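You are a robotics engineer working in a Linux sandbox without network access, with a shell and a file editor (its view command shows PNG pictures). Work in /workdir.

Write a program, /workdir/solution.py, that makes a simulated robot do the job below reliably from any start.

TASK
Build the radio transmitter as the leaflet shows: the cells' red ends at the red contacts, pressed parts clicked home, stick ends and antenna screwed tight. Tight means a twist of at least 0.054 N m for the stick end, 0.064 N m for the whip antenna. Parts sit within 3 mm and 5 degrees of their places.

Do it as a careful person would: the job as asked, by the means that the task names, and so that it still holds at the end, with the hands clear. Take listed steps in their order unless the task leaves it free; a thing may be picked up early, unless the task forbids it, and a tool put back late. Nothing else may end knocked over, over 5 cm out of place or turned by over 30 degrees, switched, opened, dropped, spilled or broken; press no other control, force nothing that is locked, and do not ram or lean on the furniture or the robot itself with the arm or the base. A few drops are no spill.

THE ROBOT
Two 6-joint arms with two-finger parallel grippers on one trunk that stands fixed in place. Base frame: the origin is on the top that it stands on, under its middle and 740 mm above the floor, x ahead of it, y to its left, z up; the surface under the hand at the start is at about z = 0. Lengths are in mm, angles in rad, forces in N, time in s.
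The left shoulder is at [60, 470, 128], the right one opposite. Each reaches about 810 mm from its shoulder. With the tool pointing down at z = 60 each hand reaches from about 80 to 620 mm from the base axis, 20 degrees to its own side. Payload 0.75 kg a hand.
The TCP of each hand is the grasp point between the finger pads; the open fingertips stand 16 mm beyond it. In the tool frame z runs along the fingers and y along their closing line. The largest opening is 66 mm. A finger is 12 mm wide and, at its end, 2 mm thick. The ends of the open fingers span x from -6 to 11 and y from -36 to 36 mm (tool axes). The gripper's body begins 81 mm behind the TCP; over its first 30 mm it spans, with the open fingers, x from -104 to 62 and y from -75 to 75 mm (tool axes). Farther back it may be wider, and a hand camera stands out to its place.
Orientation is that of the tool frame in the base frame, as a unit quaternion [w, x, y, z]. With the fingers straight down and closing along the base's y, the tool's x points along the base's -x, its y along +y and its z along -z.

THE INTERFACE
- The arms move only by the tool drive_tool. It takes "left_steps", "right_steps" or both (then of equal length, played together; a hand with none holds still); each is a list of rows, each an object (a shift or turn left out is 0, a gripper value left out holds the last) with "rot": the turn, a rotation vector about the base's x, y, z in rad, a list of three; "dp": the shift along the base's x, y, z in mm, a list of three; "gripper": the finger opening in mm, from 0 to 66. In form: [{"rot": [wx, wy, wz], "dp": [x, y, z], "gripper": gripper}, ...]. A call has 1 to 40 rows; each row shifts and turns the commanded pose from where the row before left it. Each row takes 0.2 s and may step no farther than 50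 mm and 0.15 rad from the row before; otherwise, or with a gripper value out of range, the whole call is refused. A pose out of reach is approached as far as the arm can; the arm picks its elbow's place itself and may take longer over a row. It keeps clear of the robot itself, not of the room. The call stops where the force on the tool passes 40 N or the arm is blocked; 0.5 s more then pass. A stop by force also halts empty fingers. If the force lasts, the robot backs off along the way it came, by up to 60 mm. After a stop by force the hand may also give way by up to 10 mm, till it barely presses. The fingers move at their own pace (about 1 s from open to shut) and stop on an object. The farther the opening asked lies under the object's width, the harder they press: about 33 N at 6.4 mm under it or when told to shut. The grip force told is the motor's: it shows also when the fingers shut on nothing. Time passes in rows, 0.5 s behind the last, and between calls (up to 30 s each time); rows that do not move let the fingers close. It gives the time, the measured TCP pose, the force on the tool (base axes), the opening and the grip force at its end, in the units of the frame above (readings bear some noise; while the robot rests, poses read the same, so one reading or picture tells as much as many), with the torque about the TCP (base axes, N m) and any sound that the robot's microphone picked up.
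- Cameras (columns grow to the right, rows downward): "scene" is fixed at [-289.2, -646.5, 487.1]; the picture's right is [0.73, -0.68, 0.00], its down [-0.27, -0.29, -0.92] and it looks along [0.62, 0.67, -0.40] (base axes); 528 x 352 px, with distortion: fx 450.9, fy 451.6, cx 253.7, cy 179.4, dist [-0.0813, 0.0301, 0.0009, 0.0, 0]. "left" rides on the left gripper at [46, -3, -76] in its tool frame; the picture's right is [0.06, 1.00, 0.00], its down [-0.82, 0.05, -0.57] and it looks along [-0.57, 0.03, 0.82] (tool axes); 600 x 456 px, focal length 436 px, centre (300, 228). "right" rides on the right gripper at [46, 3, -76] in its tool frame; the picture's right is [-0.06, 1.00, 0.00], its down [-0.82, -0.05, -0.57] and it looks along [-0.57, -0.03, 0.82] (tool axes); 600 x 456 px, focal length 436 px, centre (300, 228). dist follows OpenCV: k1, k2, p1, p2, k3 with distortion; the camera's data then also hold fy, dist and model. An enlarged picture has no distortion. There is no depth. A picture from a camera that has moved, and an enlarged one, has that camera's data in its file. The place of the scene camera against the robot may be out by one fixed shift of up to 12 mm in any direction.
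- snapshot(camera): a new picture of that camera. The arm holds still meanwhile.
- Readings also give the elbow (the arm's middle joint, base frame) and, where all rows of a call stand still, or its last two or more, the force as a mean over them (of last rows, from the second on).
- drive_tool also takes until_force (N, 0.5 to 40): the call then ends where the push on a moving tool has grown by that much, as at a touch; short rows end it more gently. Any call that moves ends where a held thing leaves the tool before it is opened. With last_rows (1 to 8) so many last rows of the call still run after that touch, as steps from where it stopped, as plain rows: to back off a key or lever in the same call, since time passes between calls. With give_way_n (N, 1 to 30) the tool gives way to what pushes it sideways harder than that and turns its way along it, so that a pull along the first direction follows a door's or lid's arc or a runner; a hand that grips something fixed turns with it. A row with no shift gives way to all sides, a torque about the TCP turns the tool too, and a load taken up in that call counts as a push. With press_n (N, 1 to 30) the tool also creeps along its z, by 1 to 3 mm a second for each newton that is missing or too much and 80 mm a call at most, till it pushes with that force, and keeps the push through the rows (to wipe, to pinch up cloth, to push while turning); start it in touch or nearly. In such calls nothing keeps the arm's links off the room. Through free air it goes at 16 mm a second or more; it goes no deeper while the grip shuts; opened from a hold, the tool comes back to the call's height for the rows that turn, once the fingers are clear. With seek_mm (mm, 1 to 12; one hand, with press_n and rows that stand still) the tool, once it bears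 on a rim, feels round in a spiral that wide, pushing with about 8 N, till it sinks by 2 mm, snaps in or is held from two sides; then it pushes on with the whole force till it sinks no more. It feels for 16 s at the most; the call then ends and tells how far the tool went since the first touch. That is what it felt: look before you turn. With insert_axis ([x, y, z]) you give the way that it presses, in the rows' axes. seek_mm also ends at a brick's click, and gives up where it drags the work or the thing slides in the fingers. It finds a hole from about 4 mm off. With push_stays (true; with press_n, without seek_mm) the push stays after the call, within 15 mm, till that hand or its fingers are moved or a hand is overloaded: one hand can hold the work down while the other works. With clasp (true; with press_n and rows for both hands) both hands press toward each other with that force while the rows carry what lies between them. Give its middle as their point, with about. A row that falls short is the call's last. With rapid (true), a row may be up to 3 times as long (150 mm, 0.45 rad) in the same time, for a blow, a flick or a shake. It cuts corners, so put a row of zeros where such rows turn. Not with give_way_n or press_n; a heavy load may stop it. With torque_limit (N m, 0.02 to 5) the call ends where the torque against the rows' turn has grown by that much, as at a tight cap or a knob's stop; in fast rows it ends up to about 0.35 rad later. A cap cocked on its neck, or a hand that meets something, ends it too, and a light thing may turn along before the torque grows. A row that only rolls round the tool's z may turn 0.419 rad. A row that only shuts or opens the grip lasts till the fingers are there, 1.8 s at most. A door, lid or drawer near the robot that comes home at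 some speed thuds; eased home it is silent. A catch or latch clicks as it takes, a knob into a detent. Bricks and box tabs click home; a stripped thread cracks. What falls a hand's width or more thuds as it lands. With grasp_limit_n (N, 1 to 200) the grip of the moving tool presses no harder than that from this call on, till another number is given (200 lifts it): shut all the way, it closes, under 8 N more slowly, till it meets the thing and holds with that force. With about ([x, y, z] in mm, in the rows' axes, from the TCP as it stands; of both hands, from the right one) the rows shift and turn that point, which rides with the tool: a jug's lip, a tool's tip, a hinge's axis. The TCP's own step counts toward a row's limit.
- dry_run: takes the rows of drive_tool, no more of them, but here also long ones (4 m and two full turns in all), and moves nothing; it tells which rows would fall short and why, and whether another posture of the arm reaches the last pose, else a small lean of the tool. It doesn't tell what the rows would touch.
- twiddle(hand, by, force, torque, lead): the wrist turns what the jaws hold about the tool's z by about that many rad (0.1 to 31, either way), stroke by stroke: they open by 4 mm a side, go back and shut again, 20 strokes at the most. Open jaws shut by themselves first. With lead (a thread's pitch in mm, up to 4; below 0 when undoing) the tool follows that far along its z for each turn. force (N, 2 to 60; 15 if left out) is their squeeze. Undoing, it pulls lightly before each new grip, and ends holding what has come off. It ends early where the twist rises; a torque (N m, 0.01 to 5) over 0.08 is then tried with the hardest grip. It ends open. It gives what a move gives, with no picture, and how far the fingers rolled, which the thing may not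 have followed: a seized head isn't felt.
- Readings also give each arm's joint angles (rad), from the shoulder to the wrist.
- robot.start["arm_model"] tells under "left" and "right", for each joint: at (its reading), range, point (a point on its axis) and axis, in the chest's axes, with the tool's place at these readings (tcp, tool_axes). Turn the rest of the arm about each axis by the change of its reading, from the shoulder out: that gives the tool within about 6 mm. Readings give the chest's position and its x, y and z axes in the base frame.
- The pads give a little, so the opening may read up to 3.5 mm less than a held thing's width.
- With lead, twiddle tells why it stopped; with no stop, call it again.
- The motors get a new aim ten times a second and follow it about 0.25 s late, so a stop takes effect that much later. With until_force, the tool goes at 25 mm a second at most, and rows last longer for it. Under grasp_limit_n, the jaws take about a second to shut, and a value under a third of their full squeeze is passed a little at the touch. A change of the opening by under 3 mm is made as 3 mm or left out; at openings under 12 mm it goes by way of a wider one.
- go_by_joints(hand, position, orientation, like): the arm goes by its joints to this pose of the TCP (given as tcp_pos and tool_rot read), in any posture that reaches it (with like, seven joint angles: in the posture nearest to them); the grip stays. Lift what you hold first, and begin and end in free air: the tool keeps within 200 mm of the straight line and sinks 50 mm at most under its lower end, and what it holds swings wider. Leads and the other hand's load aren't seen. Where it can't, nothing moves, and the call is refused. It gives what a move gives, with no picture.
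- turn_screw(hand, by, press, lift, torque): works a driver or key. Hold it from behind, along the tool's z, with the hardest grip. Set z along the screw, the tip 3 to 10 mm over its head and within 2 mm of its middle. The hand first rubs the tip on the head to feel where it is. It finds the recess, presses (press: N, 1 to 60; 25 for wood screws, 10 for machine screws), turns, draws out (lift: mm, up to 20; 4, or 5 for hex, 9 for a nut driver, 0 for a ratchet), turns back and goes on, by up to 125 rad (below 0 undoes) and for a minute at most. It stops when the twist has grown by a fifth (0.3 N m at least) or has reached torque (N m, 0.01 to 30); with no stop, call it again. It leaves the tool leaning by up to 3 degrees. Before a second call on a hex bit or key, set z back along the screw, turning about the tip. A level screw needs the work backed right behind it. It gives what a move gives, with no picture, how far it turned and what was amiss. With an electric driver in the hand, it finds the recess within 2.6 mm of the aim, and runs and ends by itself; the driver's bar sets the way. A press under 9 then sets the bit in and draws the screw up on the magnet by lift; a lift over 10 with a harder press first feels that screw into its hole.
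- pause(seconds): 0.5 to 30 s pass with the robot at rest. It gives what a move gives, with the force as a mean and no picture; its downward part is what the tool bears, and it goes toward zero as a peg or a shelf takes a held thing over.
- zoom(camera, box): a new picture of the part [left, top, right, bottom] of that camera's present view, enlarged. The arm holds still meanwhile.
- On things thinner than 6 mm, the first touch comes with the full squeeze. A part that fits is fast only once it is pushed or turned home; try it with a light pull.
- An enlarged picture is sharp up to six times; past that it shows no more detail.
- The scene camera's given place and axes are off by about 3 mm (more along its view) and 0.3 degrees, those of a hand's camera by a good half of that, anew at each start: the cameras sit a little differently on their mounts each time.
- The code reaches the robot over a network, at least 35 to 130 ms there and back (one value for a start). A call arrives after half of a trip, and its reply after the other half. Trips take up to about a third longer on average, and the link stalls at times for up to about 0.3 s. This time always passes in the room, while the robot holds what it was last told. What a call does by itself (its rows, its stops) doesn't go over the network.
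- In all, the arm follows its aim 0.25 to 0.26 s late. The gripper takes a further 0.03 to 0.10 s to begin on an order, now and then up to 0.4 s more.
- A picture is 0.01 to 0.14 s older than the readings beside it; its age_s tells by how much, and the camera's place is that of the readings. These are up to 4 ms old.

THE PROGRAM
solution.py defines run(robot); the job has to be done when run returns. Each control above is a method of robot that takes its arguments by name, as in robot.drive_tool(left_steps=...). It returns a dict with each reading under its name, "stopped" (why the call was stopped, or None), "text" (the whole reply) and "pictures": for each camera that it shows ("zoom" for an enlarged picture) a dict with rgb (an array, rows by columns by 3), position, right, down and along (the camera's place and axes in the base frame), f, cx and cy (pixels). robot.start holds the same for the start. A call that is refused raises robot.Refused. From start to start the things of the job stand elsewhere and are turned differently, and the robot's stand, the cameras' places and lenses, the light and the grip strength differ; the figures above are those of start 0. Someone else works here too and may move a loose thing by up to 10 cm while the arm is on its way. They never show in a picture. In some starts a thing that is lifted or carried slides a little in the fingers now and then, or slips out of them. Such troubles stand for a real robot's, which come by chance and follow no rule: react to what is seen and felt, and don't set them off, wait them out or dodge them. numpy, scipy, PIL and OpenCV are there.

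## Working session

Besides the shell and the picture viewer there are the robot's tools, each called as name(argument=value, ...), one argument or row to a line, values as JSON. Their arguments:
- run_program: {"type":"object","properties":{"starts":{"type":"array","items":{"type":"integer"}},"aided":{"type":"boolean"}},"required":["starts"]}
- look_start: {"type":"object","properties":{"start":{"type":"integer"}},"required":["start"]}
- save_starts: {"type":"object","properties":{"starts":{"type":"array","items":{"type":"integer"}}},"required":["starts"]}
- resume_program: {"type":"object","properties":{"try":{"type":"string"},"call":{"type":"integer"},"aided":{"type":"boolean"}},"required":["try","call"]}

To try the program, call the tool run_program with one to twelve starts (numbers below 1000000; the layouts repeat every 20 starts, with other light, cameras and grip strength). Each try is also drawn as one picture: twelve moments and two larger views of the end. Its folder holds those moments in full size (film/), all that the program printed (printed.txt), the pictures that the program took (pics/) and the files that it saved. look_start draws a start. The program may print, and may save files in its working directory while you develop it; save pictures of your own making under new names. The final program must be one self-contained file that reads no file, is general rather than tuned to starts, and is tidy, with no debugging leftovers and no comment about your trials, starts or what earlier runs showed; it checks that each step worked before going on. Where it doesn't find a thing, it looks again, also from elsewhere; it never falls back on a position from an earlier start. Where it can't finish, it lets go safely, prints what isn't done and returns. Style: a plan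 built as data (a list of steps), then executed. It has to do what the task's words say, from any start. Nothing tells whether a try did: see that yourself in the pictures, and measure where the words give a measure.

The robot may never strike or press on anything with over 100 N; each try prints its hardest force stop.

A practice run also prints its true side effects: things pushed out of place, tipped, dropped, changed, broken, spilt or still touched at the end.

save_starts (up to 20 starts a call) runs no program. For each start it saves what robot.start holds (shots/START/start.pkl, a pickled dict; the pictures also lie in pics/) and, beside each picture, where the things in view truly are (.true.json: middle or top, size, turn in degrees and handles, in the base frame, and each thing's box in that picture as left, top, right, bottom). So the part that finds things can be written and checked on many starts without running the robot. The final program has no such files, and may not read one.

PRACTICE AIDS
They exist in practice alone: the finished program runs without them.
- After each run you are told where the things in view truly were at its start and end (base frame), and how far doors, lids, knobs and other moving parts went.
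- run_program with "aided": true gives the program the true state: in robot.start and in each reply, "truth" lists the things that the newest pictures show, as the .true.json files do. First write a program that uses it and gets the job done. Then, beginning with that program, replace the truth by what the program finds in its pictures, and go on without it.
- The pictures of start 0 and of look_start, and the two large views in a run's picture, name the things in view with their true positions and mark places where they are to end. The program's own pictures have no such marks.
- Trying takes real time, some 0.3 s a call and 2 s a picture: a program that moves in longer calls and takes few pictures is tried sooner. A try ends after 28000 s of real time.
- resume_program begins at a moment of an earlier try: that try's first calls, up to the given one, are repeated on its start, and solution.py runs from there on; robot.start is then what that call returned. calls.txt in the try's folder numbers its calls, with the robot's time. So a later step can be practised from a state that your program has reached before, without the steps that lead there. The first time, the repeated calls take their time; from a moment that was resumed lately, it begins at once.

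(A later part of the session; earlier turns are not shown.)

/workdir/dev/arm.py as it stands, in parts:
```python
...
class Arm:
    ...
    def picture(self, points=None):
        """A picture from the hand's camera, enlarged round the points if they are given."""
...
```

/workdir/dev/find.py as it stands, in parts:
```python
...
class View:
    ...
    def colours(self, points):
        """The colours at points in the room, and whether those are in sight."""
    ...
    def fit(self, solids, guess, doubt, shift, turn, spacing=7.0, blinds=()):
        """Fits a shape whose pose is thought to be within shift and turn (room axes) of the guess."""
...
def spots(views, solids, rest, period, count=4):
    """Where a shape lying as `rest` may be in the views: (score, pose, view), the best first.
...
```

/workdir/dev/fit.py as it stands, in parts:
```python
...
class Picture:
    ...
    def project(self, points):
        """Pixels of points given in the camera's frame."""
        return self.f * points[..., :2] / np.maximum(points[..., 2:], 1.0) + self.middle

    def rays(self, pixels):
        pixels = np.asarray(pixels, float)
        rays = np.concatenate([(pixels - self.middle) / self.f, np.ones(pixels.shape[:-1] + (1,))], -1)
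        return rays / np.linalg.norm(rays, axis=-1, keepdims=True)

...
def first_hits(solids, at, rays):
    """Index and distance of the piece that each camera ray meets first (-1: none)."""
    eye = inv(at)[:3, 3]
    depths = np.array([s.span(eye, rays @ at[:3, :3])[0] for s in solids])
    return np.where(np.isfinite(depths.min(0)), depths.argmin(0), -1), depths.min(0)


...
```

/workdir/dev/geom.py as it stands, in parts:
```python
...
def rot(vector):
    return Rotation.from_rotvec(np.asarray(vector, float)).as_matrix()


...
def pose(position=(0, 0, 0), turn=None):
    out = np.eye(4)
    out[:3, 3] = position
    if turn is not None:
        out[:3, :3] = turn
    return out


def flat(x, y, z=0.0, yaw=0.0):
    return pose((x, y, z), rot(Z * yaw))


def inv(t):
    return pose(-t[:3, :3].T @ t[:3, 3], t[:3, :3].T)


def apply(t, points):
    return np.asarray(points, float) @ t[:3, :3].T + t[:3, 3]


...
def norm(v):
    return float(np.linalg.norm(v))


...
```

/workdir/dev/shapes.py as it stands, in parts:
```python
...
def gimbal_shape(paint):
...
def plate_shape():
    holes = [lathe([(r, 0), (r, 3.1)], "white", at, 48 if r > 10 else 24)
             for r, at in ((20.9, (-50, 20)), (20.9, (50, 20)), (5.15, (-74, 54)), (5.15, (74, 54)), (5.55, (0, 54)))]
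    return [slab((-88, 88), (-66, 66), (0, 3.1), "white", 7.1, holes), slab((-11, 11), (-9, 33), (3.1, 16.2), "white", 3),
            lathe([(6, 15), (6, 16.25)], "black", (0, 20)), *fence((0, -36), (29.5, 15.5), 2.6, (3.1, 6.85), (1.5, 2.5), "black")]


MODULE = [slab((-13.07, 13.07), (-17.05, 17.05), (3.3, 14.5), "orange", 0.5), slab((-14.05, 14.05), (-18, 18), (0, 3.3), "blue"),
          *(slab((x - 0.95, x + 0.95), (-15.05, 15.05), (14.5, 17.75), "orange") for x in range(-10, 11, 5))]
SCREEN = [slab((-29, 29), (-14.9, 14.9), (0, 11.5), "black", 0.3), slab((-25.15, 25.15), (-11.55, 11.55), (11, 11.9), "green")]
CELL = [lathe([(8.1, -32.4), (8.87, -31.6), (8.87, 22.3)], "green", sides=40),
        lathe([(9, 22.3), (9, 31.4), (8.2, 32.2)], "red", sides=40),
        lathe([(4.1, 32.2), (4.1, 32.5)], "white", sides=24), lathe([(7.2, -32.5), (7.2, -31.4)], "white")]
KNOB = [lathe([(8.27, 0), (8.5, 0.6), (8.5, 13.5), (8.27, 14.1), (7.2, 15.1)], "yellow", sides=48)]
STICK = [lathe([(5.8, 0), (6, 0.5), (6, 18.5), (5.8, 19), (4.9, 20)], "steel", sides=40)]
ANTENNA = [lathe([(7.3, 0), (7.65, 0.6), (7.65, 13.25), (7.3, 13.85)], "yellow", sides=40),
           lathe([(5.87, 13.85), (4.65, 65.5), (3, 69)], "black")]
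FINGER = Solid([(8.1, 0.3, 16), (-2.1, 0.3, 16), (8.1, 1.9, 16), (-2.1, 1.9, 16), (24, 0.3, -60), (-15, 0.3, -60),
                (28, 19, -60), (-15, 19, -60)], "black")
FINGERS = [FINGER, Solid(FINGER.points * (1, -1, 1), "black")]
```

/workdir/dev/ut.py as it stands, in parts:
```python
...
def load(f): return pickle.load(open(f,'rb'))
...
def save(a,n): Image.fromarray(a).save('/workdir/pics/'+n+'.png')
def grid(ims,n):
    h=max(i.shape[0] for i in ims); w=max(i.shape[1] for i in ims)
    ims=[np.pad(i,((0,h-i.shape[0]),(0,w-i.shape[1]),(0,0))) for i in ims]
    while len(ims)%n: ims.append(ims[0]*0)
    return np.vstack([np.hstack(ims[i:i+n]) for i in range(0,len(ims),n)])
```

```bash
cd /workdir/dev; cat arm.py find.py bench.py e4.py
```

```text
from kin import *
from fit import *
from shapes import *

# ---------------------------------------------------------------- moving and looking

SAG = np.array([0, -15, -8, 0, 0, 0]) * 1e-3  # a resting joint's command minus its angle
PLAY = np.array([2, 9, 5, 2, 2.5, 2.5]) * 1e-3  # how far friction lets the command run ahead of that
HAND_CORNERS = np.array([(x, y, z) for x in (-104, 62) for y in (-75, 75) for z in (-81, -130)]
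                        + [(x, y, 16) for x in (-3, 9) for y in (-36, 36)], float)


class Trouble(Exception):
    """A step did not go as it should."""


def turn_of(quaternion):
    return Rotation.from_quat(np.roll(quaternion, -1)).as_matrix()


def camera_of(data):
    axes = np.array([data["right"], data["down"], data["along"]]).T
    return pose(data["position"], Rotation.from_matrix(axes).as_matrix())


class Arm:
    """One arm with its camera. Poses are true ones: the readings put right by the calibration."""

    def __init__(self, robot, side):
        self.robot, self.side = robot, side
        self.bias, self.way = np.zeros(6), np.zeros(6)
        self.held = None
        self.take(robot.start)
        self.read_mount = inv(forward(side, self.read)) @ camera_of(robot.start["pictures"][side])
        self.mount = self.read_mount

    def take(self, reply):
        side = self.side
        sign = 1 if side == "right" else -1
        q = np.array(reply[side + "_joint angles"])[[0, 1, 3, 4, 5, 6]] * (sign, 1, 1, sign, 1, sign)
        miss = np.r_[reply[side + "_tcp_pos"] - forward(side, q)[:3, 3], np.zeros(6)]
        self.read = q + np.linalg.lstsq(np.vstack([jacobian(side, q)[:3], 200 * np.eye(6)]), miss, rcond=None)[0]
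        self.width, self.force = reply[side + "_width"], np.array(reply[side + "_contact_force"])
        self.reply = reply
        return reply

    @property
    def tool(self):
        return forward(self.side, self.read + self.bias)

    @property
    def eye(self):
        return self.tool @ self.mount

    def margin(self, tool):
        """How far the joints are from their limits at a pose, in rad."""
        q = backward(self.side, tool) - self.bias
        return float(min((q - LIMITS[0]).min(), (LIMITS[1] - q).min()))

    def drive(self, rows, **options):
        return self.take(self.robot.drive_tool(**{self.side + "_steps": rows}, **options))

    def move(self, goal, pace=45.0, opening=None, **options):
        """One straight move, with each joint's sag and friction allowed for."""
        want = backward(self.side, goal) - self.bias

        def along(start, end, shares):
            a, b = forward(self.side, start)[:3, 3], forward(self.side, end)[:3, 3]
            return [pose(a + t * (b - a), forward(self.side, start + t * (end - start))[:3, :3]) for t in shares]

        arrival = want - backward(self.side, along(self.read, want, [0.8])[0])
        way = np.where(np.abs(want - self.read) > 6e-4, np.sign(arrival), self.way)
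        start, end = self.read + SAG + PLAY * self.way, want + SAG + PLAY * way
        steps = np.array([offset(a, b) for a, b in pairwise(along(start, end, np.linspace(0, 1, 9)))])
        count = int(8 * max(np.linalg.norm(steps[:, :3], axis=1).max() / pace,
                            np.linalg.norm(steps[:, 3:], axis=1).max() / 0.135)) + 1
        rows = [{"dp": list(step[:3]), "rot": list(step[3:])}
                for step in (offset(a, b) for a, b in pairwise(along(start, end, np.linspace(0, 1, count + 1))))]
        if opening is not None:
            rows[0]["gripper"] = float(opening)
        self.way = way
        rows.append({})
        for first in range(0, len(rows), 40):
            reply = self.drive(rows[first:first + 40], **options)
            if reply["stopped"]:
                break
        return reply

    def shift(self, step, rows=1, **options):
        """A plain shift of the command, for short ways."""
        before = self.read
        reply = self.drive([{"dp": list(np.asarray(step, float) / rows)}] * rows + [{}], **options)
        self.way = np.where(np.abs(self.read - before) > 2e-3, np.sign(self.read - before), self.way)
        return reply

    def lowest(self, tool):
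        """How far the hand, with what it holds, reaches below the TCP."""
        points = [HAND_CORNERS] + ([apply(self.held.in_hand, self.held.corners)] if self.held else [])
        return float(-(np.vstack(points) @ tool[2, :3]).min())

    def travel(self, goal, floor=85.0, opening=None):
        """Goes to the goal: up, across with the hand above the floor height, and down."""
        here = self.tool
        if norm(offset(here, goal)[:2]) > 12 or norm(offset(here, goal)[3:]) > 0.15:
            ends = [pose(Z * max(0.0, floor + self.lowest(t) - t[2, 3])) @ t for t in (here, goal)]
            if ends[0][2, 3] > here[2, 3] + 5:
                self.move(ends[0], pace=25)
            if ends[1][2, 3] > goal[2, 3] + 5:
                self.move(ends[1], opening=opening)
        reply = self.move(goal, pace=30 if self.held else 45, opening=opening)
        note("travel short", self.side, reply["stopped"], offset(self.tool, goal)) if reply["stopped"] or "reach" in reply["text"] else None  # dev
        if reply["stopped"] or norm(offset(self.tool, goal)[:3]) > 25:
            raise Trouble("the %s hand was held up on its way" % self.side)

    def comfort(self, tool):
        """How well a pose suits the arm: joints off their limits, the wrist away from the far side, a short way."""
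        corners = apply(tool, HAND_CORNERS)
        beyond = max(0.0, float((corners[:, 0] - 0.4 * corners[:, 2]).max()) - 395)
        margin = self.margin(tool)
        roll = abs(backward(self.side, tool)[5] - self.read[5])
        return min(margin, 0.2) - (margin < 0) - 0.005 * beyond - 0.008 * roll

    def gaze(self, point, distance, rolls=np.linspace(-2.75, 2.75, 12), lean=0.6):
        """The most comfortable pose in which the camera looks at the point; lean 0.6 looks straight down."""
        options = []
        for roll in rolls:
            turn = grip_turn(heading(SHOULDER[self.side] - point) + roll, lean)
            options.append(pose(point - turn @ (self.mount[:3, 2] * distance + self.mount[:3, 3]), turn))
        return max(options, key=self.comfort)

    def grip(self, opening, **options):
        self.drive([{"gripper": float(opening)}, {}], **options)

    def picture(self, points=None):
        """A picture from the hand's camera, enlarged round the points if they are given."""
        if points is None:
            data = self.robot.snapshot(camera=self.side)["pictures"][self.side]
        else:
            lens = self.robot.start["pictures"][self.side]
            size = np.array(lens["rgb"].shape[1::-1], float)
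            seen = apply(inv(self.eye), points)
            pixels = np.clip(lens["f"] * seen[:, :2] / np.maximum(seen[:, 2:], 1) + (lens["cx"], lens["cy"]), 0, size)
            half = size / 2 * np.clip((np.ptp(pixels, axis=0) / size).max(), 0.25, 1.0)
            middle = np.clip((pixels.min(0) + pixels.max(0)) / 2, half, size - half)
            box = [int(round(v)) for v in (*(middle - half), *(middle + half))]
            data = self.robot.zoom(camera=self.side, box=box)["pictures"]["zoom"]
        self.read = backward(self.side, camera_of(data) @ inv(self.read_mount))
        self.last = data  # dev
        return Picture(data)

    def blinds(self):
        """The fingers, and what they hold, in the camera's frame."""
        tool = inv(self.mount)
        out = [([finger], tool @ flat(0, sign * (self.width / 2 - 1.5), 1.5)) for finger, sign in zip(FINGERS, (1, -1))]
        return out + ([(self.held.solids, tool @ self.held.in_hand)] if self.held else [])


def calibrate(arms, sightings):
    """Finds the joints' bias and the cameras' mounts from sightings of the case, which lies flat on the table.

    A sighting is (arm, joint readings, fit, number of the place where the case stood). Gives those places.
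    """
    numbers = sorted({s[3] for s in sightings})
    doubt = np.r_[np.tile(np.r_[np.radians([1, 1, 1.2, 3, 3, 3]), [1.5] * 3, [0.005] * 3], 2), 1.0,
                  np.tile([1e3, 1e3, 10], len(numbers))]
    values = np.zeros(len(doubt))
    for arm, read, found, number in sightings:
        case = forward(arm.side, read + arm.bias) @ arm.mount @ found.at
        k = 25 + 3 * numbers.index(number)
        values[k:k + 3] = *case[:2, 3], heading(case[:3, 0])
    for _ in range(6):
        weights, pull = np.diag(doubt ** -2.0), -values * doubt ** -2.0 * (np.arange(len(doubt)) < 25)
        for arm, read, found, number in sightings:
            i, k = 12 * arms.index(arm), 25 + 3 * numbers.index(number)
            tool, axes, points = chain(arm.side, read + values[i:i + 6])
            eye = tool @ nudge(arm.read_mount, values[i + 6:i + 12])
            case, own = eye @ found.at, tool[:3, :3].T
            slope = np.zeros((6, len(doubt)))
            slope[:, i:i + 6] = np.c_[np.cross(axes, case[:3, 3] - points), axes].T
            slope[:3, i + 6:i + 9] = own.T
            slope[:, i + 9:i + 12] = np.c_[np.cross(own, case[:3, 3] - eye[:3, 3]), own].T
            slope[[2, 0, 1, 5], [24, k, k + 1, k + 2]] = -1
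            miss = offset(case, flat(*values[k:k + 2], values[24], values[k + 2]))
            turn = np.kron(np.eye(2), eye[:3, :3])
            trust = np.linalg.inv(turn @ np.linalg.inv(found.weights) @ turn.T + np.linalg.inv(spread(0.3, 0.12)))
            trust /= 1 + max(0.0, miss @ trust @ miss / 20 - 1) * (_ > 2)
            weights += slope.T @ trust @ slope
            pull += slope.T @ trust @ miss
        values += np.linalg.solve(weights, pull)
    for i, arm in zip((0, 12), arms):
        arm.bias, arm.mount = values[i:i + 6], nudge(arm.read_mount, values[i + 6:i + 12])
    return {n: flat(*values[k:k + 2], values[24], values[k + 2]) for n, k in zip(numbers, range(25, len(doubt), 3))}
from arm import *

# ---------------------------------------------------------------- finding things


class View:
    """A hand camera's picture, with the place it was taken from and what stands in its way."""

    def __init__(self, arm, points=None):
        self.picture = arm.picture(points)
        self.arm, self.read, self.blinds = arm, arm.read, arm.blinds()
        self.data = arm.last  # dev
        VIEWS.append(self)  # dev

    @property
    def eye(self):
        return forward(self.arm.side, self.read + self.arm.bias) @ self.arm.mount

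    def colours(self, points):
        """The colours at points in the room, and whether those are in sight."""
        seen = apply(inv(self.eye), points)
        pixels = self.picture.project(seen)
        clear = np.all((pixels > 1) & (pixels < self.picture.size - 1), axis=-1) & (seen[..., 2] > 20)
        rays = self.picture.rays(pixels[clear])
        free = np.ones(len(rays), bool)
        for solids, at in self.blinds:
            free &= first_hits(solids, at, rays)[0] < 0
        clear[clear] = free
        return self.picture.colours(pixels), clear

    def fit(self, solids, guess, doubt, shift, turn, spacing=7.0, blinds=()):
        """Fits a shape whose pose is thought to be within shift and turn (room axes) of the guess."""
        back = inv(self.eye)
        axes = np.kron(np.eye(2), back[:3, :3])
        found = fit_shape(solids, back @ guess, [self.picture], doubt, (back @ guess, axes @ spread(shift, turn) @ axes.T),
                          self.blinds + [(others, back @ at) for others, at in blinds], spacing)
        found.place = self.eye @ found.at
        return found


def ground_grid(centre, half, pitch, z):
    x, y = np.meshgrid(*(c + pitch * np.arange(-int(half / pitch), int(half / pitch) + 1) for c in centre[:2]))
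    return np.dstack([x, y, np.full_like(x, z)])


def stencil(solids, rest):
    """A resting shape seen from above, a pixel to the mm: a mask for each paint, its surround, and its height."""
    corners = apply(rest, np.vstack([s.points for s in solids]))
    grid = ground_grid((0, 0), np.linalg.norm(corners[:, :2], axis=1).max() + 8, 1.0, 0.0)
    rays = grid.reshape(-1, 3) - 5000 * Z
    hits, depths = first_hits(solids, pose(-5000 * Z) @ rest, rays / np.linalg.norm(rays, axis=1, keepdims=True))
    paints = np.array([s.paint for s in solids] + ["none"])[hits].reshape(grid.shape[:2])
    window = cv2.dilate(np.uint8(paints != "none"), cv2.getStructuringElement(cv2.MORPH_ELLIPSE, (13, 13))) > 0
    masks = {p: paints == p for p in np.unique(paints) if p not in ("none", "blind", "grey")}
    masks = {p: m for p, m in masks.items() if m.sum() > 0.025 * window.sum()}
    return masks, window, float(np.median(5000 - depths[hits >= 0]))


def spots(views, solids, rest, period, count=4):
    """Where a shape lying as `rest` may be in the views: (score, pose, view), the best first.

    period: the turn after which the shape looks the same, 0 if it is round.
    """
    masks, window, height = stencil(solids, rest)
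    pitch = 3.0 if len(window) > 150 else 1.5
    middle, size = (len(window) - 1) / 2, int(len(window) / pitch) // 2 * 2 + 1
    yaws = np.arange(0, period - 0.01, math.radians(10 if len(window) > 60 else 22.5)) if period else [0.0]
    kernels = []
    for yaw in yaws:
        turn = pitch * rot(-Z * yaw)[:2, :2]
        warp = np.c_[turn, middle - turn @ [size // 2, size // 2]]
        kernels.append({p: cv2.warpAffine(cv2.GaussianBlur(np.float32(m / m.sum() - (window & ~m) / (window & ~m).sum()),
                                                           (0, 0), 1.0), warp, (size, size),
                                          flags=cv2.WARP_INVERSE_MAP | cv2.INTER_LINEAR) * pitch ** 2
                        for p, m in masks.items()})
    found = []
    for view in views:
        drop = view.eye[2, 3] - height
        grid = ground_grid(view.eye[:3, 3] + view.eye[:3, 2] * drop / -view.eye[2, 2], 0.68 * drop, pitch, height + 3)
        colours, clear = view.colours(grid)
        if clear.sum() < 100:
            continue
        tones = {p: tone("white" if p == "steel" else p, colours) for p in masks}
        tones = {p: np.float32(np.where(clear, t, np.median(t[clear]))) for p, t in tones.items()}
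        scores = np.array([np.mean([np.tanh(cv2.filter2D(tones[p], -1, k) / 0.3) for p, k in kernel.items()], axis=0)
                           for kernel in kernels])
        best = scores.max(0) * clear
        for row, column in np.argwhere((best >= cv2.dilate(best, np.ones((11, 11)))) & (best > 0.08)):
            at = flat(*grid[row, column, :2], 3, yaws[scores[:, row, column].argmax()]) @ rest
            found.append((float(best[row, column]), at, view))
    kept = []
    for spot in sorted(found, key=lambda s: -s[0]):
        if len(kept) < count and all(norm(spot[1][:2, 3] - other[1][:2, 3]) > 12 for other in kept):
            kept.append(spot)
    return kept
from find import *

# ---------------------------------------------------------------- knowing the bench

CASE_FLOOR, CASE_SHELL = case_floor(), case_shell()


class Bench:
    """The two arms and what is known of the case and of the table round it."""

    def __init__(self, robot):
        self.arms = self.left, self.right = Arm(robot, "left"), Arm(robot, "right")
        self.case, self.stand, self.sightings = None, 0, []
        self.views, self.busy = [], None
        self.solids = CASE_FLOOR + CASE_SHELL

    def use(self, arm):
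        """Clears the other arm out of the way."""
        if self.busy is not arm:
            self.park(self.left if arm is self.right else self.right)
            self.busy = arm
        return arm

    def park(self, arm):
        sign = 1 if arm is self.left else -1
        arm.travel(pose((260, 440 * sign, 200), grip_turn(math.pi)), floor=125)

    def search_case(self, arm):
        """Looks down from high up, at one place after another, till it sees the case."""
        places = [(290, 20), (250, -40), (250, 90), (370, 60), (370, -50), (180, 20), (290, -170), (290, 200)]
        for x, y in ([self.case[:2, 3]] if self.case is not None else []) + places:
            for height in (300, 230):
                goal = max((arm.gaze(np.array([x, y, 10.0]), height, lean=lean) for lean in (0.6, 0.45)), key=arm.comfort)
                if arm.margin(goal) < 0:
                    break
                arm.travel(goal, opening=66)
                view = View(arm)
                candidates = spots([view], self.solids, np.eye(4), 2 * math.pi, 2)
                for score, at, _ in candidates:
                    found = max((view.fit(self.solids, pose(Z * dz) @ at, 8, 15, 5, 10) for dz in (-3, -15, 9)),
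                                key=lambda f: f.share)
                    note("case?", arm.side, score, found.share, found.count, found.place[:3, 3])  # dev
                    if found.share > 0.5 and found.count > 100:
                        return view, found
                if not candidates or candidates[0][0] < 0.3:
                    break
                x, y = candidates[0][1][:2, 3]
        raise Trouble("the case is not to be seen")

    def learn(self, arm, view, found):
        self.sightings.append((arm, view.read, found, self.stand))
        self.case = calibrate(self.arms, self.sightings)[self.stand]

    def study_case(self, arm, angles):
        """Calibrates the arm on the case, seen with the wrist at the given rolls and leans."""
        self.use(arm)
        known = any(s[0] is arm and s[3] == self.stand for s in self.sightings)
        if not known:
            self.learn(arm, *self.search_case(arm))
        for roll, lean in angles:
            goal = arm.gaze(self.case[:3, 3] + 10 * Z, 200, roll + np.linspace(-0.45, 0.45, 7), lean)
            if arm.margin(goal) > 0.01:
                arm.travel(goal)
                view = View(arm)
                found = view.fit(self.solids, self.case, 5, 15, 5)
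                note("study", arm.side, roll, lean, found.share, found.count, offset(self.case, found.place) * DEG)  # dev
                if found.share > 0.5 and found.count > 80:
                    self.learn(arm, view, found)

    def survey(self, arm):
        """Pictures of the arm's side of the table from above."""
        self.use(arm)
        sign = 1 if arm is self.left else -1
        self.views = [v for v in self.views if v.arm is not arm]
        places = [(200, 110), (370, 110), (380, 240), (200, 240), (230, 370), (390, 370)]
        for x, y in places:
            arm.travel(arm.gaze(np.array([x, sign * y, 0.0]), 280), opening=66)
            self.views.append(View(arm))
def run(robot):
    LOG.append(open('log.txt','w')); b=Bench(robot); t=time.time(); F=[]
    for a in b.arms: b.study_case(a,[(1.5,.5),(-1.5,.5),(0,.1)])
    note('first',b.case[:3,3],heading(b.case[:3,0])*57.3,[np.degrees(a.bias) for a in b.arms])
    for a in b.arms[::-1]:
        b.study_case(a,[(2.4,.1),(-2.4,.1),(1.1,0),(-1.1,0),(2.3,.6),(-2.3,.6)]); b.survey(a)
        sg=1 if a is b.left else -1
        a.travel(pose((330,sg*500,110),grip_turn(math.pi,.5)))
        for w in(66,44,22):
            a.grip(w); pics=[]
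            a.picture(); pics.append(a.last)
            for s in(-1,1): a.picture(apply(a.tool,[(-12,s*w/2-8,22),(15,s*w/2+8,-10)])); pics.append(a.last)
            F.append((a.side,a.width,pics))
        a.grip(66)
    note('last',b.case[:3,3],heading(b.case[:3,0])*57.3,[np.degrees(a.bias) for a in b.arms],[offset(a.read_mount,a.mount)*DEG for a in b.arms],time.time()-t)
    pickle.dump(dict(views=[(v.arm.side,v.data,v.eye) for v in b.views],F=F,cal={a.side:(a.bias,a.mount,a.read_mount) for a in b.arms},case=b.case,truth=robot.start['truth'],
       sight=[(s[0].side,s[1],s[2].at,s[2].weights) for s in b.sightings]),open('shots.pkl','wb'))
```

```bash
cd /workdir/dev; cat dbg.py ut.py m_finger.py t_case.py ../tab.py 2>/dev/null; ls; ls ../runs ../pics | head -120; python3 -c "
import pickle
d=pickle.load(open('/workdir/runs/013_start2/shots.pkl','rb'))
import json
for t in d['truth']: print(t)
print(len(d['views']))
"
```

```text
from fit import *
from ut import *
def campose(p): return pose(p['position'],Rotation.from_matrix(np.array([p['right'],p['down'],p['along']]).T).as_matrix())
def overlay(solids,at,pic,blinds=(),scale=1,im=None,spacing=5):
    if im is None:
        im=np.clip(pic.rgb,0,255).astype(np.uint8); im=cv2.resize(im,None,fx=scale,fy=scale,interpolation=cv2.INTER_CUBIC)
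    P,N,a,b=outline(solids,at,pic,blinds,spacing)
    if len(P)==0: return im
    px=pic.project(apply(at,P)); sh,st=match(pic,px,N,a,b,2.5)
    for p,s,t in zip(px,sh,st):
        q=(p*scale-0.5).round().astype(int)
        cv2.circle(im,(int(q[0]),int(q[1])),1,(0,255,255) if (t>0.05 and abs(s)<1.3) else (255,0,255),-1)
    return im
def mosaic(d):
    z=d['zooms'][0]; return {'rgb':quad(d),'f':z['f'],'cx':z['cx'],'cy':z['cy']}
def tune(make,par,views,free=None,iters=6,reach0=8,sig=3.0,log=True):
    """views: list of [at, pics, blinds]; refines the parameters of a shape together with the poses"""
    par=dict(par); free=free or list(par)
    for it in range(iters):
        reach=max(2.5,reach0*0.7**it); eps=0.02; cache={}
        n=len(free); H=np.zeros((n+6*len(views),)*2); g=np.zeros(len(H)); H[:n,:n]=np.eye(n)/sig**2; allm=[]
        for vi,v in enumerate(views):
            arg=tuple(v[3:])
            if arg not in cache: cache[arg]=make(par,*arg),[make({**par,k:par[k]+eps},*arg) for k in free]
            S,Sd=cache[arg]
            at=v[0]; idx=np.r_[np.arange(n),n+6*vi+np.arange(6)]; H[idx[n:],idx[n:]]+=np.diag(spread(10,5))
            for pic in v[1]:
                P,N,a,b=outline(S,at,pic,v[2],4)
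                if len(P)<3: continue
                seen=apply(at,P); px=pic.project(seen); sh,st=match(pic,px,N,a,b,reach)
                # parameter derivative: nearest edge of the owning piece
                dP=np.zeros((n,len(P),3)); bestd=np.full(len(P),1e9)
                flatS=lambda L:[(x,y.paint) for y in L for x in [y]+y.holes]
                F=flatS(S); Fd=[flatS(x) for x in Sd]
                for k,(s,pt) in enumerate(F):
                    near=np.nonzero(np.linalg.norm(P-s.centre,axis=1)<s.radius+.01)[0]
                    if not len(near): continue
                    e=s.b-s.a; t=np.clip(np.einsum('pej,ej->pe',P[near,None]-s.a,e)/(e*e).sum(1),0,1)
                    dd=np.linalg.norm(P[near,None]-s.a-t[...,None]*e,axis=2); j=dd.argmin(1); dm=dd.min(1)+(a[near]!=pt)
                    ok=dm<np.minimum(bestd[near],1e-3); 
                    if not ok.any(): continue
                    ia=np.linalg.norm(s.a[j[ok],None]-s.points,axis=2).argmin(1); ib=np.linalg.norm(s.b[j[ok],None]-s.points,axis=2).argmin(1)
                    tt=t[np.arange(len(near)),j][ok][:,None]; bestd[near[ok]]=dm[ok]
                    for m in range(n):
                        D=(Fd[m][k][0].points-s.points)/eps; dP[m,near[ok]]=D[ia]*(1-tt)+D[ib]*tt
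                plane=seen[:,:2]/seen[:,2:]; slope=np.c_[N,-(N*plane).sum(1)]*(pic.f/seen[:,2])[:,None]
                J=np.c_[np.einsum('mpj,pj->pm',dP@at[:3,:3].T,slope),slope,np.cross(seen-at[:3,3],slope)]
                w=np.minimum(st/.3,1)*(st>.04)/(1+(sh/(reach*.4))**2)**2
                H[np.ix_(idx,idx)]+=J.T@(J*w[:,None]); g[idx]+=J.T@(w*sh); allm.append(np.where(st>.04,sh,9))
        x=np.linalg.solve(H,g)
        for m,k in enumerate(free): par[k]+=x[m]
        for vi,v in enumerate(views): v[0]=nudge(v[0],x[n+6*vi:n+6*vi+6])
    allm=np.abs(np.concatenate(allm)); sd=np.sqrt(np.diag(np.linalg.inv(H)))[:n]
    if log: print('inl',(allm<1).mean().round(2),'med',np.median(allm).round(2),', '.join(f'{k}={par[k]:.2f}'+('?' if s>.3 else '') for k,s in zip(free,sd)))
    return par
import pickle,numpy as np,cv2
from PIL import Image
def load(f): return pickle.load(open(f,'rb'))
def quad(d):
    z=[p['rgb'] for p in d['zooms']]
    return np.vstack([np.hstack(z[:2]),np.hstack(z[2:4])])
def save(a,n): Image.fromarray(a).save('/workdir/pics/'+n+'.png')
def grid(ims,n):
    h=max(i.shape[0] for i in ims); w=max(i.shape[1] for i in ims)
    ims=[np.pad(i,((0,h-i.shape[0]),(0,w-i.shape[1]),(0,0))) for i in ims]
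    while len(ims)%n: ims.append(ims[0]*0)
    return np.vstack([np.hstack(ims[i:i+n]) for i in range(0,len(ims),n)])
from dbg import *
np.set_printoptions(precision=2,suppress=True,linewidth=200)
def make(p,w):
    h=p['h']
    P=np.array([(h,0,16),(-h,0,16),(h,p['t0'],16),(-h,p['t0'],16),(p['a1'],0,-20),(-p['a2'],0,-20),(p['a1'],p['t'],-20),(-p['a2'],p['t'],-20)])+[3,0,0]
    return [Solid((P+[0,w/2+p['g'],0])*[1,s,1],'black') for s in(1,-1)]+[slab((-80,40),(s*(w/2-1),s*120)[::s],(-70,-20),'blind') for s in(1,-1)]
if __name__=='__main__':
    V=[];M=[];S=[]
    for st in(2,4,5,8):
        D=load(f'../runs/013_start{st}/shots.pkl')
        for side,w,pics in D['F']: V.append([inv(D['cal'][side][1]),[Picture(p) for p in pics[:1]],[],round(w)]); M.append((st,side,w,D['cal'][side][1],D['cal'][side][2])); S.append(pics)
    par=dict(h=5.1,t0=1.6,a1=13,a2=10.5,t=10,g=.3)
    for v in V: v[0]=fit_shape(make(par,v[3]),v[0],v[1],2,prior=(v[0],spread(1.5,.3))).at
    for v,s in zip(V,S): v[1]=[Picture(p) for p in s]
    par=tune(make,par,V,iters=6,reach0=16,sig=2)
    for v,m in zip(V,M):
        g=inv(m[3]); f=fit_shape(make(par,v[3]),g,v[1],2,prior=(g,spread(1.5,.1)))
        print(m[:3],offset(m[3],inv(v[0]))*[1,1,1,57,57,57],offset(m[3],inv(f.at))*[1,1,1,57,57,57],round(f.share,2))
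    save(grid([overlay(make(par,V[i][3]),V[i][0],V[i][1][k]) for i,k in((0,0),(2,0),(2,1))],3),'a')
from find import *
from dbg import *
import glob,time
np.set_printoptions(precision=2,suppress=True,linewidth=200)
def mkview(data,eye,mount,width=66):
    v=View.__new__(View); v.picture=Picture(data); v.eye=eye; v.blinds=[([f],inv(mount)@flat(0,s*(width/2-1.5),1.5)) for f,s in zip(FINGERS,(1,-1))]; return v
if __name__=='__main__':
    D=load('../runs/008_start0/shots.pkl'); CASE=case_floor()+case_shell()
    import json
    for f in sorted(glob.glob('../runs/008_start0/pics/*.json'))[:40]:
        j=json.load(open(f))
        if j.get('f')!=436: continue
        j['rgb']=np.array(Image.open(f[:-5]+'.png').convert('RGB')); side='left' if 'left' in f else 'right'
        v=mkview(j,campose(j),D['cal'][side][1]); t=time.time(); S=spots([v],CASE,np.eye(4),2*math.pi,2); t1=time.time()-t
        if not S: print(f[-14:],'none'); continue
        g=pose(-3*Z)@S[0][1]; out=[]
        for dz in(0,-12,12):
            r=v.fit(CASE,pose(Z*dz)@g,8,15,5,10); out.append(round(r.share,2))
        print(f[-14:],[round(s[0],2) for s in S],g[:2,3],round(math.degrees(heading(g[:3,0]))),out,round(t1,2),round(time.time()-t,2))
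import json,glob,pickle,sys
import numpy as np
for s in range(20):
    T={}
    for c in ['scene','left','right']:
        for t in json.load(open(f'shots/{s}/pics/000_{c}.true.json'))['things']:
            T[(t['name'],tuple(t['centre']))]=t
    d=pickle.load(open(f'shots/{s}/start.pkl','rb'))
    print('---',s,d['left_tcp_pos'],d['right_tcp_pos'],d['pictures']['scene']['position'])
    for k in sorted(T):
        t=T[k]
        print('  ',t['name'].ljust(20),t['centre'],t['size'],t['yaw'],t['tilt'],t['foot_top_z'],{a:b for a,b in t.items() if a not in('name','centre','size','yaw','tilt','foot_top_z','box')} or '')
arm.py
ba0.py
base.py
bench.py
cams0.pkl
case_par.pkl
case_par2.pkl
dbg.py
dq_006_start0_left.pkl
dq_006_start0_right.pkl
dq_006_start1_left.pkl
dq_006_start1_right.pkl
dq_006_start8_left.pkl
dq_006_start8_right.pkl
e1.py
e2.py
e3.py
e4.py
find.py
fit.py
geom.py
k1.pkl
k1.py
k2.py
k3.py
k4.py
k5.py
k6.py
kin.py
kin0.py
m_case.py
m_case2.py
m_finger.py
m_parts.py
mk.sh
plot.py
shapes.py
t_case.py
ut.py
../pics:
a.png
b.png
c.png
leaf_big.png
scenes0.png
scenes1.png

../runs:
002_start1
003_start0
004_start0
005_start0
006_start0
006_start1
006_start8
007_start0
007_start8
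008_start0
009_start0
010_start1
011_start1
012_start1
013_start2
013_start4
013_start5
013_start8
{'name': 'transmitter case', 'centre': [202.0, -57.0, 22.0], 'size': [188.0, 132.0, 43.0], 'yaw': -34.0, 'tilt': 0, 'foot_top_z': [0.0, 43.0]}
{'name': 'red gimbal', 'centre': [341.0, -201.0, 28.0], 'size': [46.0, 46.0, 44.0], 'yaw': -78.0, 'tilt': 0, 'foot_top_z': [6.0, 50.0]}
{'name': 'blue gimbal', 'centre': [357.0, -280.0, 28.0], 'size': [46.0, 46.0, 44.0], 'yaw': -78.0, 'tilt': 0, 'foot_top_z': [6.0, 50.0]}
{'name': 'face plate', 'centre': [304.0, 304.0, 18.0], 'size': [176.0, 132.0, 20.0], 'yaw': 36.0, 'tilt': 2, 'foot_top_z': [5.0, 32.0]}
{'name': 'screen', 'centre': [183.0, 196.0, 12.0], 'size': [58.0, 30.0, 12.0], 'yaw': 124.0, 'tilt': 0, 'foot_top_z': [6.0, 18.0]}
{'name': 'radio module', 'centre': [223.0, 120.0, 14.0], 'size': [28.0, 36.0, 18.0], 'yaw': 164.0, 'tilt': 0, 'foot_top_z': [6.0, 23.0]}
{'name': 'stick end', 'centre': [328.0, -166.0, 11.0], 'size': [12.0, 12.0, 20.0], 'yaw': -85.0, 'tilt': 90, 'foot_top_z': [3.0, 19.0]}
{'name': 'trim knob', 'centre': [430.0, -425.0, 8.0], 'size': [17.0, 17.0, 15.0], 'yaw': 95.0, 'tilt': 0, 'foot_top_z': [0.0, 15.0]}
{'name': 'round cell', 'centre': [183.0, -214.0, 15.0], 'size': [65.0, 18.0, 18.0], 'yaw': -132.0, 'tilt': 15, 'foot_top_z': [3.0, 26.0]}
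{'name': 'stick end', 'centre': [245.0, -192.0, 11.0], 'size': [12.0, 12.0, 20.0], 'yaw': -6.0, 'tilt': 90, 'foot_top_z': [3.0, 19.0]}
{'name': 'trim knob', 'centre': [256.0, -338.0, 13.0], 'size': [17.0, 17.0, 15.0], 'yaw': 59.0, 'tilt': 0, 'foot_top_z': [6.0, 21.0]}
{'name': 'round cell', 'centre': [202.0, -356.0, 14.0], 'size': [65.0, 18.0, 18.0], 'yaw': -68.0, 'tilt': 79, 'foot_top_z': [4.0, 25.0]}
{'name': 'whip antenna', 'centre': [371.0, -344.0, 40.0], 'size': [15.0, 15.0, 69.0], 'yaw': -78.0, 'tilt': 0, 'foot_top_z': [6.0, 75.0]}
{'name': 'gimbal tray', 'centre': [286.0, -280.0, 8.0], 'size': [230.0, 240.0, 16.0], 'yaw': -78.0, 'tilt': 0, 'foot_top_z': [0.0, 16.0]}
{'name': 'face plate tray', 'centre': [274.0, 212.0, 7.0], 'size': [230.0, 240.0, 14.0], 'yaw': -76.0, 'tilt': 0, 'foot_top_z': [0.0, 14.0]}
{'name': 'transmitter leaflet', 'centre': [557.0, -11.0, 133.0], 'size': [420.0, 193.0, 265.0], 'yaw': -91.0, 'tilt': 0, 'foot_top_z': [0.0, 265.0]}
12
```

View /workdir/start0/pics/000_scene.png

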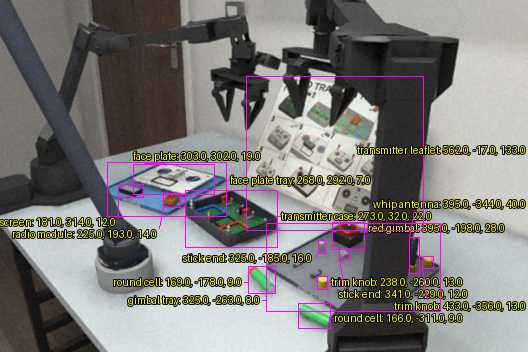

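```bash
cd /workdir/dev; cat > m_finger2.py <<'E'
from dbg import *
from shapes import *
np.set_printoptions(precision=2,suppress=True,linewidth=200)
D=load('../runs/013_start4/shots.pkl')
ims=[]
for side,w,pics in D['F'][:3]:
    mount=D['cal'][side][1]; p=Picture(pics[0]); im=pics[0]['rgb'].copy()
    im=np.uint8(255*(im/255.)**0.6)
    uu,vv=np.meshgrid(np.arange(600)+.5,np.arange(456)+.5); rays=p.rays(np.dstack([uu,vv]).reshape(-1,2))
    m=np.zeros(len(rays),bool)
    for f,s in zip(FINGERS,(1,-1)): m|=first_hits([f],inv(mount)@flat(0,s*w/2,0),rays)[0]>=0
    m=m.reshape(456,600); c,_=cv2.findContours(np.uint8(m),cv2.RETR_LIST,cv2.CHAIN_APPROX_NONE); cv2.drawContours(im,c,-1,(255,0,0),1)
    ims.append(im); print(side,w)
save(grid(ims,3),'a')
E
python3 m_finger2.py
```

```text
right 65.9
right 44.0
right 22.1
```

View /workdir/pics/a.png

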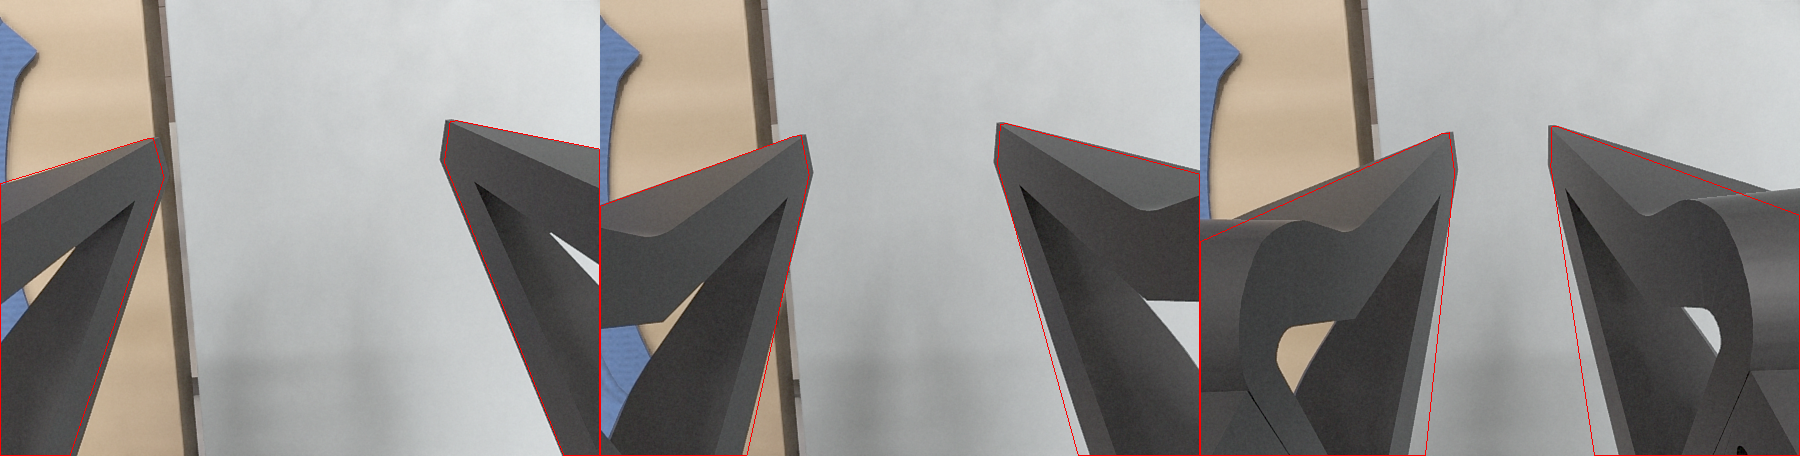

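```bash
cd /workdir/dev; sed -i 's/(28, 19, -60), (-15, 19, -60)\], "black")/(29, 25, -60), (-15, 25, -60)], "black")/' shapes.py
cat > t_parts.py <<'E'
from find import *
from dbg import *
import time,sys
class FA:
    def __init__(s,side,cal): s.side=side; s.bias,s.mount,s.read_mount=cal
class FV(View):
    eye=None
    def __init__(v,data,eye,arm,width=66):
        v.picture=Picture(data); v.eye=eye; v.arm=arm; v.data=data; v.blinds=[([f],inv(arm.mount)@flat(0,s*(width/2-1.5),1.5)) for f,s in zip(FINGERS,(1,-1))]
def loadviews(f):
    D=load(f); A={s:FA(s,D['cal'][s]) for s in D['cal']}
    return D,[FV(d,e,A[s]) for s,d,e in D['views']]
LY=lambda r,l=0:pose((-l/2,0,r),rot(Y*math.pi/2))
K={'red gimbal':(gimbal_shape('red'),np.eye(4),math.pi/2,'right'),'blue gimbal':(gimbal_shape('blue'),np.eye(4),math.pi/2,'right'),
 'face plate':(plate_shape(),pose(10*Z),2*math.pi,'left'),'screen':(SCREEN,np.eye(4),math.pi,'left'),'radio module':(MODULE,np.eye(4),math.pi,'left'),
 'round cell':(CELL,LY(9),2*math.pi,'right'),'trim knob':(KNOB,np.eye(4),0,'right'),'whip antenna':(ANTENNA,np.eye(4),0,'right'),
 'stick end':(STICK,LY(6,20),math.pi,'right'),'stick end ':(STICK,np.eye(4),0,'right')}
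if __name__=='__main__':
  for st in (2,4,5,8):
    D,V=loadviews(f'../runs/013_start{st}/shots.pkl'); print('--',st)
    for n,(S,rest,per,side) in K.items():
        t=time.time(); sp=spots([v for v in V if v.arm.side==side],S,rest,per,4); t=time.time()-t
        T=[np.array(x['centre']) for x in D['truth'] if x['name']==n.strip()]
        out=[]
        for sc,at,v in sp:
            f=v.fit(S,at,4,(8,8,3),(3,3,10),4); c=apply(at,S[0].centre)
            out.append('%.2f/%.2f(%d)%s'%(sc,f.share,f.count,'*' if min(norm((c-x)[:2]) for x in T)<18 else ' '))
        print(n.ljust(13),*out,'%.1fs'%t,[x['tilt'] for x in D['truth'] if x['name']==n.strip()] if 'stick' in n else '')
E
python3 t_parts.py
```

```text
-- 2
red gimbal    0.66/0.49(96)* 0.56/0.14(25)  0.53/0.17(32)  0.47/0.12(24)  0.3s 
blue gimbal   0.70/0.46(86)* 0.48/0.10(17)  0.44/0.21(32)  0.40/0.12(20)  0.3s 
face plate    0.62/1.00(449)* 0.47/0.06(23)  0.47/0.05(20)  0.46/0.34(175)  0.6s 
screen        0.49/0.50(59)  0.46/0.98(127)* 0.41/0.31(27)  0.39/0.23(24)  0.5s 
radio module  0.69/0.80(12)* 0.69/0.08(2)* 0.47/0.16(13)  0.42/0.42(23)  1.0s 
round cell    0.98/0.90(53)* 0.98/0.95(71)* 0.78/0.10(7)  0.77/0.07(5)  0.9s 
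trim knob     0.98/0.71(17)* 0.97/0.92(24)* 0.89/0.23(6)  0.87/0.52(12)  0.1s 
whip antenna  0.74/0.41(21)* 0.53/0.16(8)  0.52/0.04(2)  0.50/0.16(7)  0.1s 
stick end     0.80/0.56(15)  0.77/0.41(11)  0.77/0.58(15)  0.75/0.71(10)  0.3s [90, 90]
stick end     0.89/0.83(19)  0.89/0.71(15)  0.75/0.38(10)  0.74/0.33(7)  0.1s [90, 90]
-- 4
red gimbal    0.77/0.63(134)* 0.45/0.15(30)  0.42/0.22(36)  0.41/0.14(27)  0.3s 
blue gimbal   0.74/0.62(119)* 0.44/0.18(32)  0.43/0.15(29)  0.38/0.20(38)  0.3s 
face plate    0.65/0.96(586)* 0.53/0.22(74)  0.51/0.16(79)  0.49/0.23(134)  0.5s 
screen        0.57/0.42(28)  0.55/0.32(30)  0.55/0.25(21)  0.54/0.31(28)  0.5s 
radio module  0.75/0.28(22)* 0.75/0.27(21)* 0.49/0.17(14)  0.46/0.13(7)  1.0s 
round cell    0.99/0.93(70)* 0.98/0.91(59)* 0.78/0.30(17)  0.76/0.21(14)  0.9s 
trim knob     0.99/0.88(22)* 0.99/0.88(22)* 0.89/0.54(14)  0.88/0.35(9)  0.1s 
whip antenna  0.75/0.44(22)* 0.56/0.14(7)  0.55/0.29(11)  0.54/0.02(1)  0.1s 
stick end     0.81/0.43(12)* 0.70/0.41(11)  0.69/0.32(9)  0.68/0.33(9)  0.3s [90, 90]
stick end     0.72/0.52(11)  0.66/0.50(12)  0.65/0.50(10)  0.63/0.24(6)  0.1s [90, 90]
-- 5
red gimbal    0.72/0.58(116)* 0.66/0.13(25)  0.65/0.16(30)  0.51/0.18(23)  0.3s 
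blue gimbal   0.65/0.46(89)* 0.52/0.17(35)  0.43/0.13(20)  0.41/0.14(25)  0.3s 
face plate    0.63/0.99(440)* 0.52/0.16(56)  0.51/0.15(29)  0.50/0.10(42)  0.5s 
screen        0.60/0.42(44)  0.56/0.41(31)  0.54/0.45(55)  0.53/0.33(44)  0.5s 
radio module  0.77/0.35(21)* 0.71/0.39(22)* 0.43/0.57(25)  0.42/0.02(1)  0.9s 
round cell    0.98/0.98(64)* 0.97/0.97(67)* 0.90/0.35(24)  0.85/0.24(12)  0.9s 
trim knob     0.99/0.84(21)* 0.97/0.92(23)* 0.92/0.41(11)  0.85/0.50(12)  0.1s 
whip antenna  0.74/0.38(16)* 0.55/0.12(5)  0.55/0.13(8)  0.54/0.06(2)  0.1s 
stick end     0.81/0.39(11)  0.77/0.56(15)  0.76/0.85(23)  0.74/0.63(17)  0.3s [90, 90]
stick end     0.90/0.75(18)  0.75/0.48(10)  0.73/0.54(13)  0.72/0.33(8)  0.1s [90, 90]
-- 8
red gimbal    0.71/0.40(74)* 0.47/0.17(26)  0.44/0.13(24)  0.43/0.16(25)  0.3s 
blue gimbal   0.72/0.58(119)* 0.50/0.10(17)  0.47/0.21(35)  0.45/0.25(51)  0.3s 
face plate    0.67/0.99(469)* 0.49/0.65(177)  0.48/0.12(56)  0.47/0.16(32)  0.5s 
screen        0.55/0.30(40)  0.51/0.20(24)  0.48/0.32(43)  0.48/0.98(131)* 0.5s 
radio module  0.73/0.23(14)* 0.67/0.25(16)* 0.45/0.31(25)  0.42/0.04(2)  0.9s 
round cell    0.98/1.00(72)* 0.98/0.98(63)* 0.86/0.16(7)  0.76/0.24(18)  0.9s 
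trim knob     0.99/0.92(23)* 0.95/0.78(18)* 0.93/0.24(5)  0.89/0.62(16)  0.1s 
whip antenna  0.77/0.44(21)* 0.71/0.12(5)  0.66/0.69(24)* 0.64/0.30(14)  0.1s 
stick end     0.88/0.29(8)  0.75/0.52(14)  0.72/0.41(11)  0.70/0.46(12)  0.3s [90, 90]
stick end     0.76/0.38(9)  0.76/0.56(14)  0.74/0.26(6)  0.71/0.36(8)  0.1s [90, 90]
```

```bash
cd /workdir/dev; cat > t2.py <<'E'
from t_parts import *
ims=[]
for st in (2,4,5,8):
    D,V=loadviews(f'../runs/013_start{st}/shots.pkl')
    for x in D['truth']:
        if x['name']=='stick end':
            row=[]
            for v in V:
                c=np.array(x['centre'])[None,None]*1.
                if v.colours(c)[1].all():
                    p=v.picture.project(apply(inv(v.eye),c[0,0])).astype(int); im=np.pad(v.data['rgb'],((45,45),(45,45),(0,0)))[p[1]:p[1]+90,p[0]:p[0]+90]
                    row.append(cv2.resize(im,None,fx=2,fy=2,interpolation=cv2.INTER_CUBIC))
            ims+=(row+[np.zeros((180,180,3),np.uint8)]*4)[:4]
save(grid(ims,8),'a')
D,V=loadviews(f'../runs/013_start4/shots.pkl'); save(grid([v.data['rgb'] for v in V if v.arm.side=='right'],3),'b')
E
python3 t2.py
```

```text
(no output)
```

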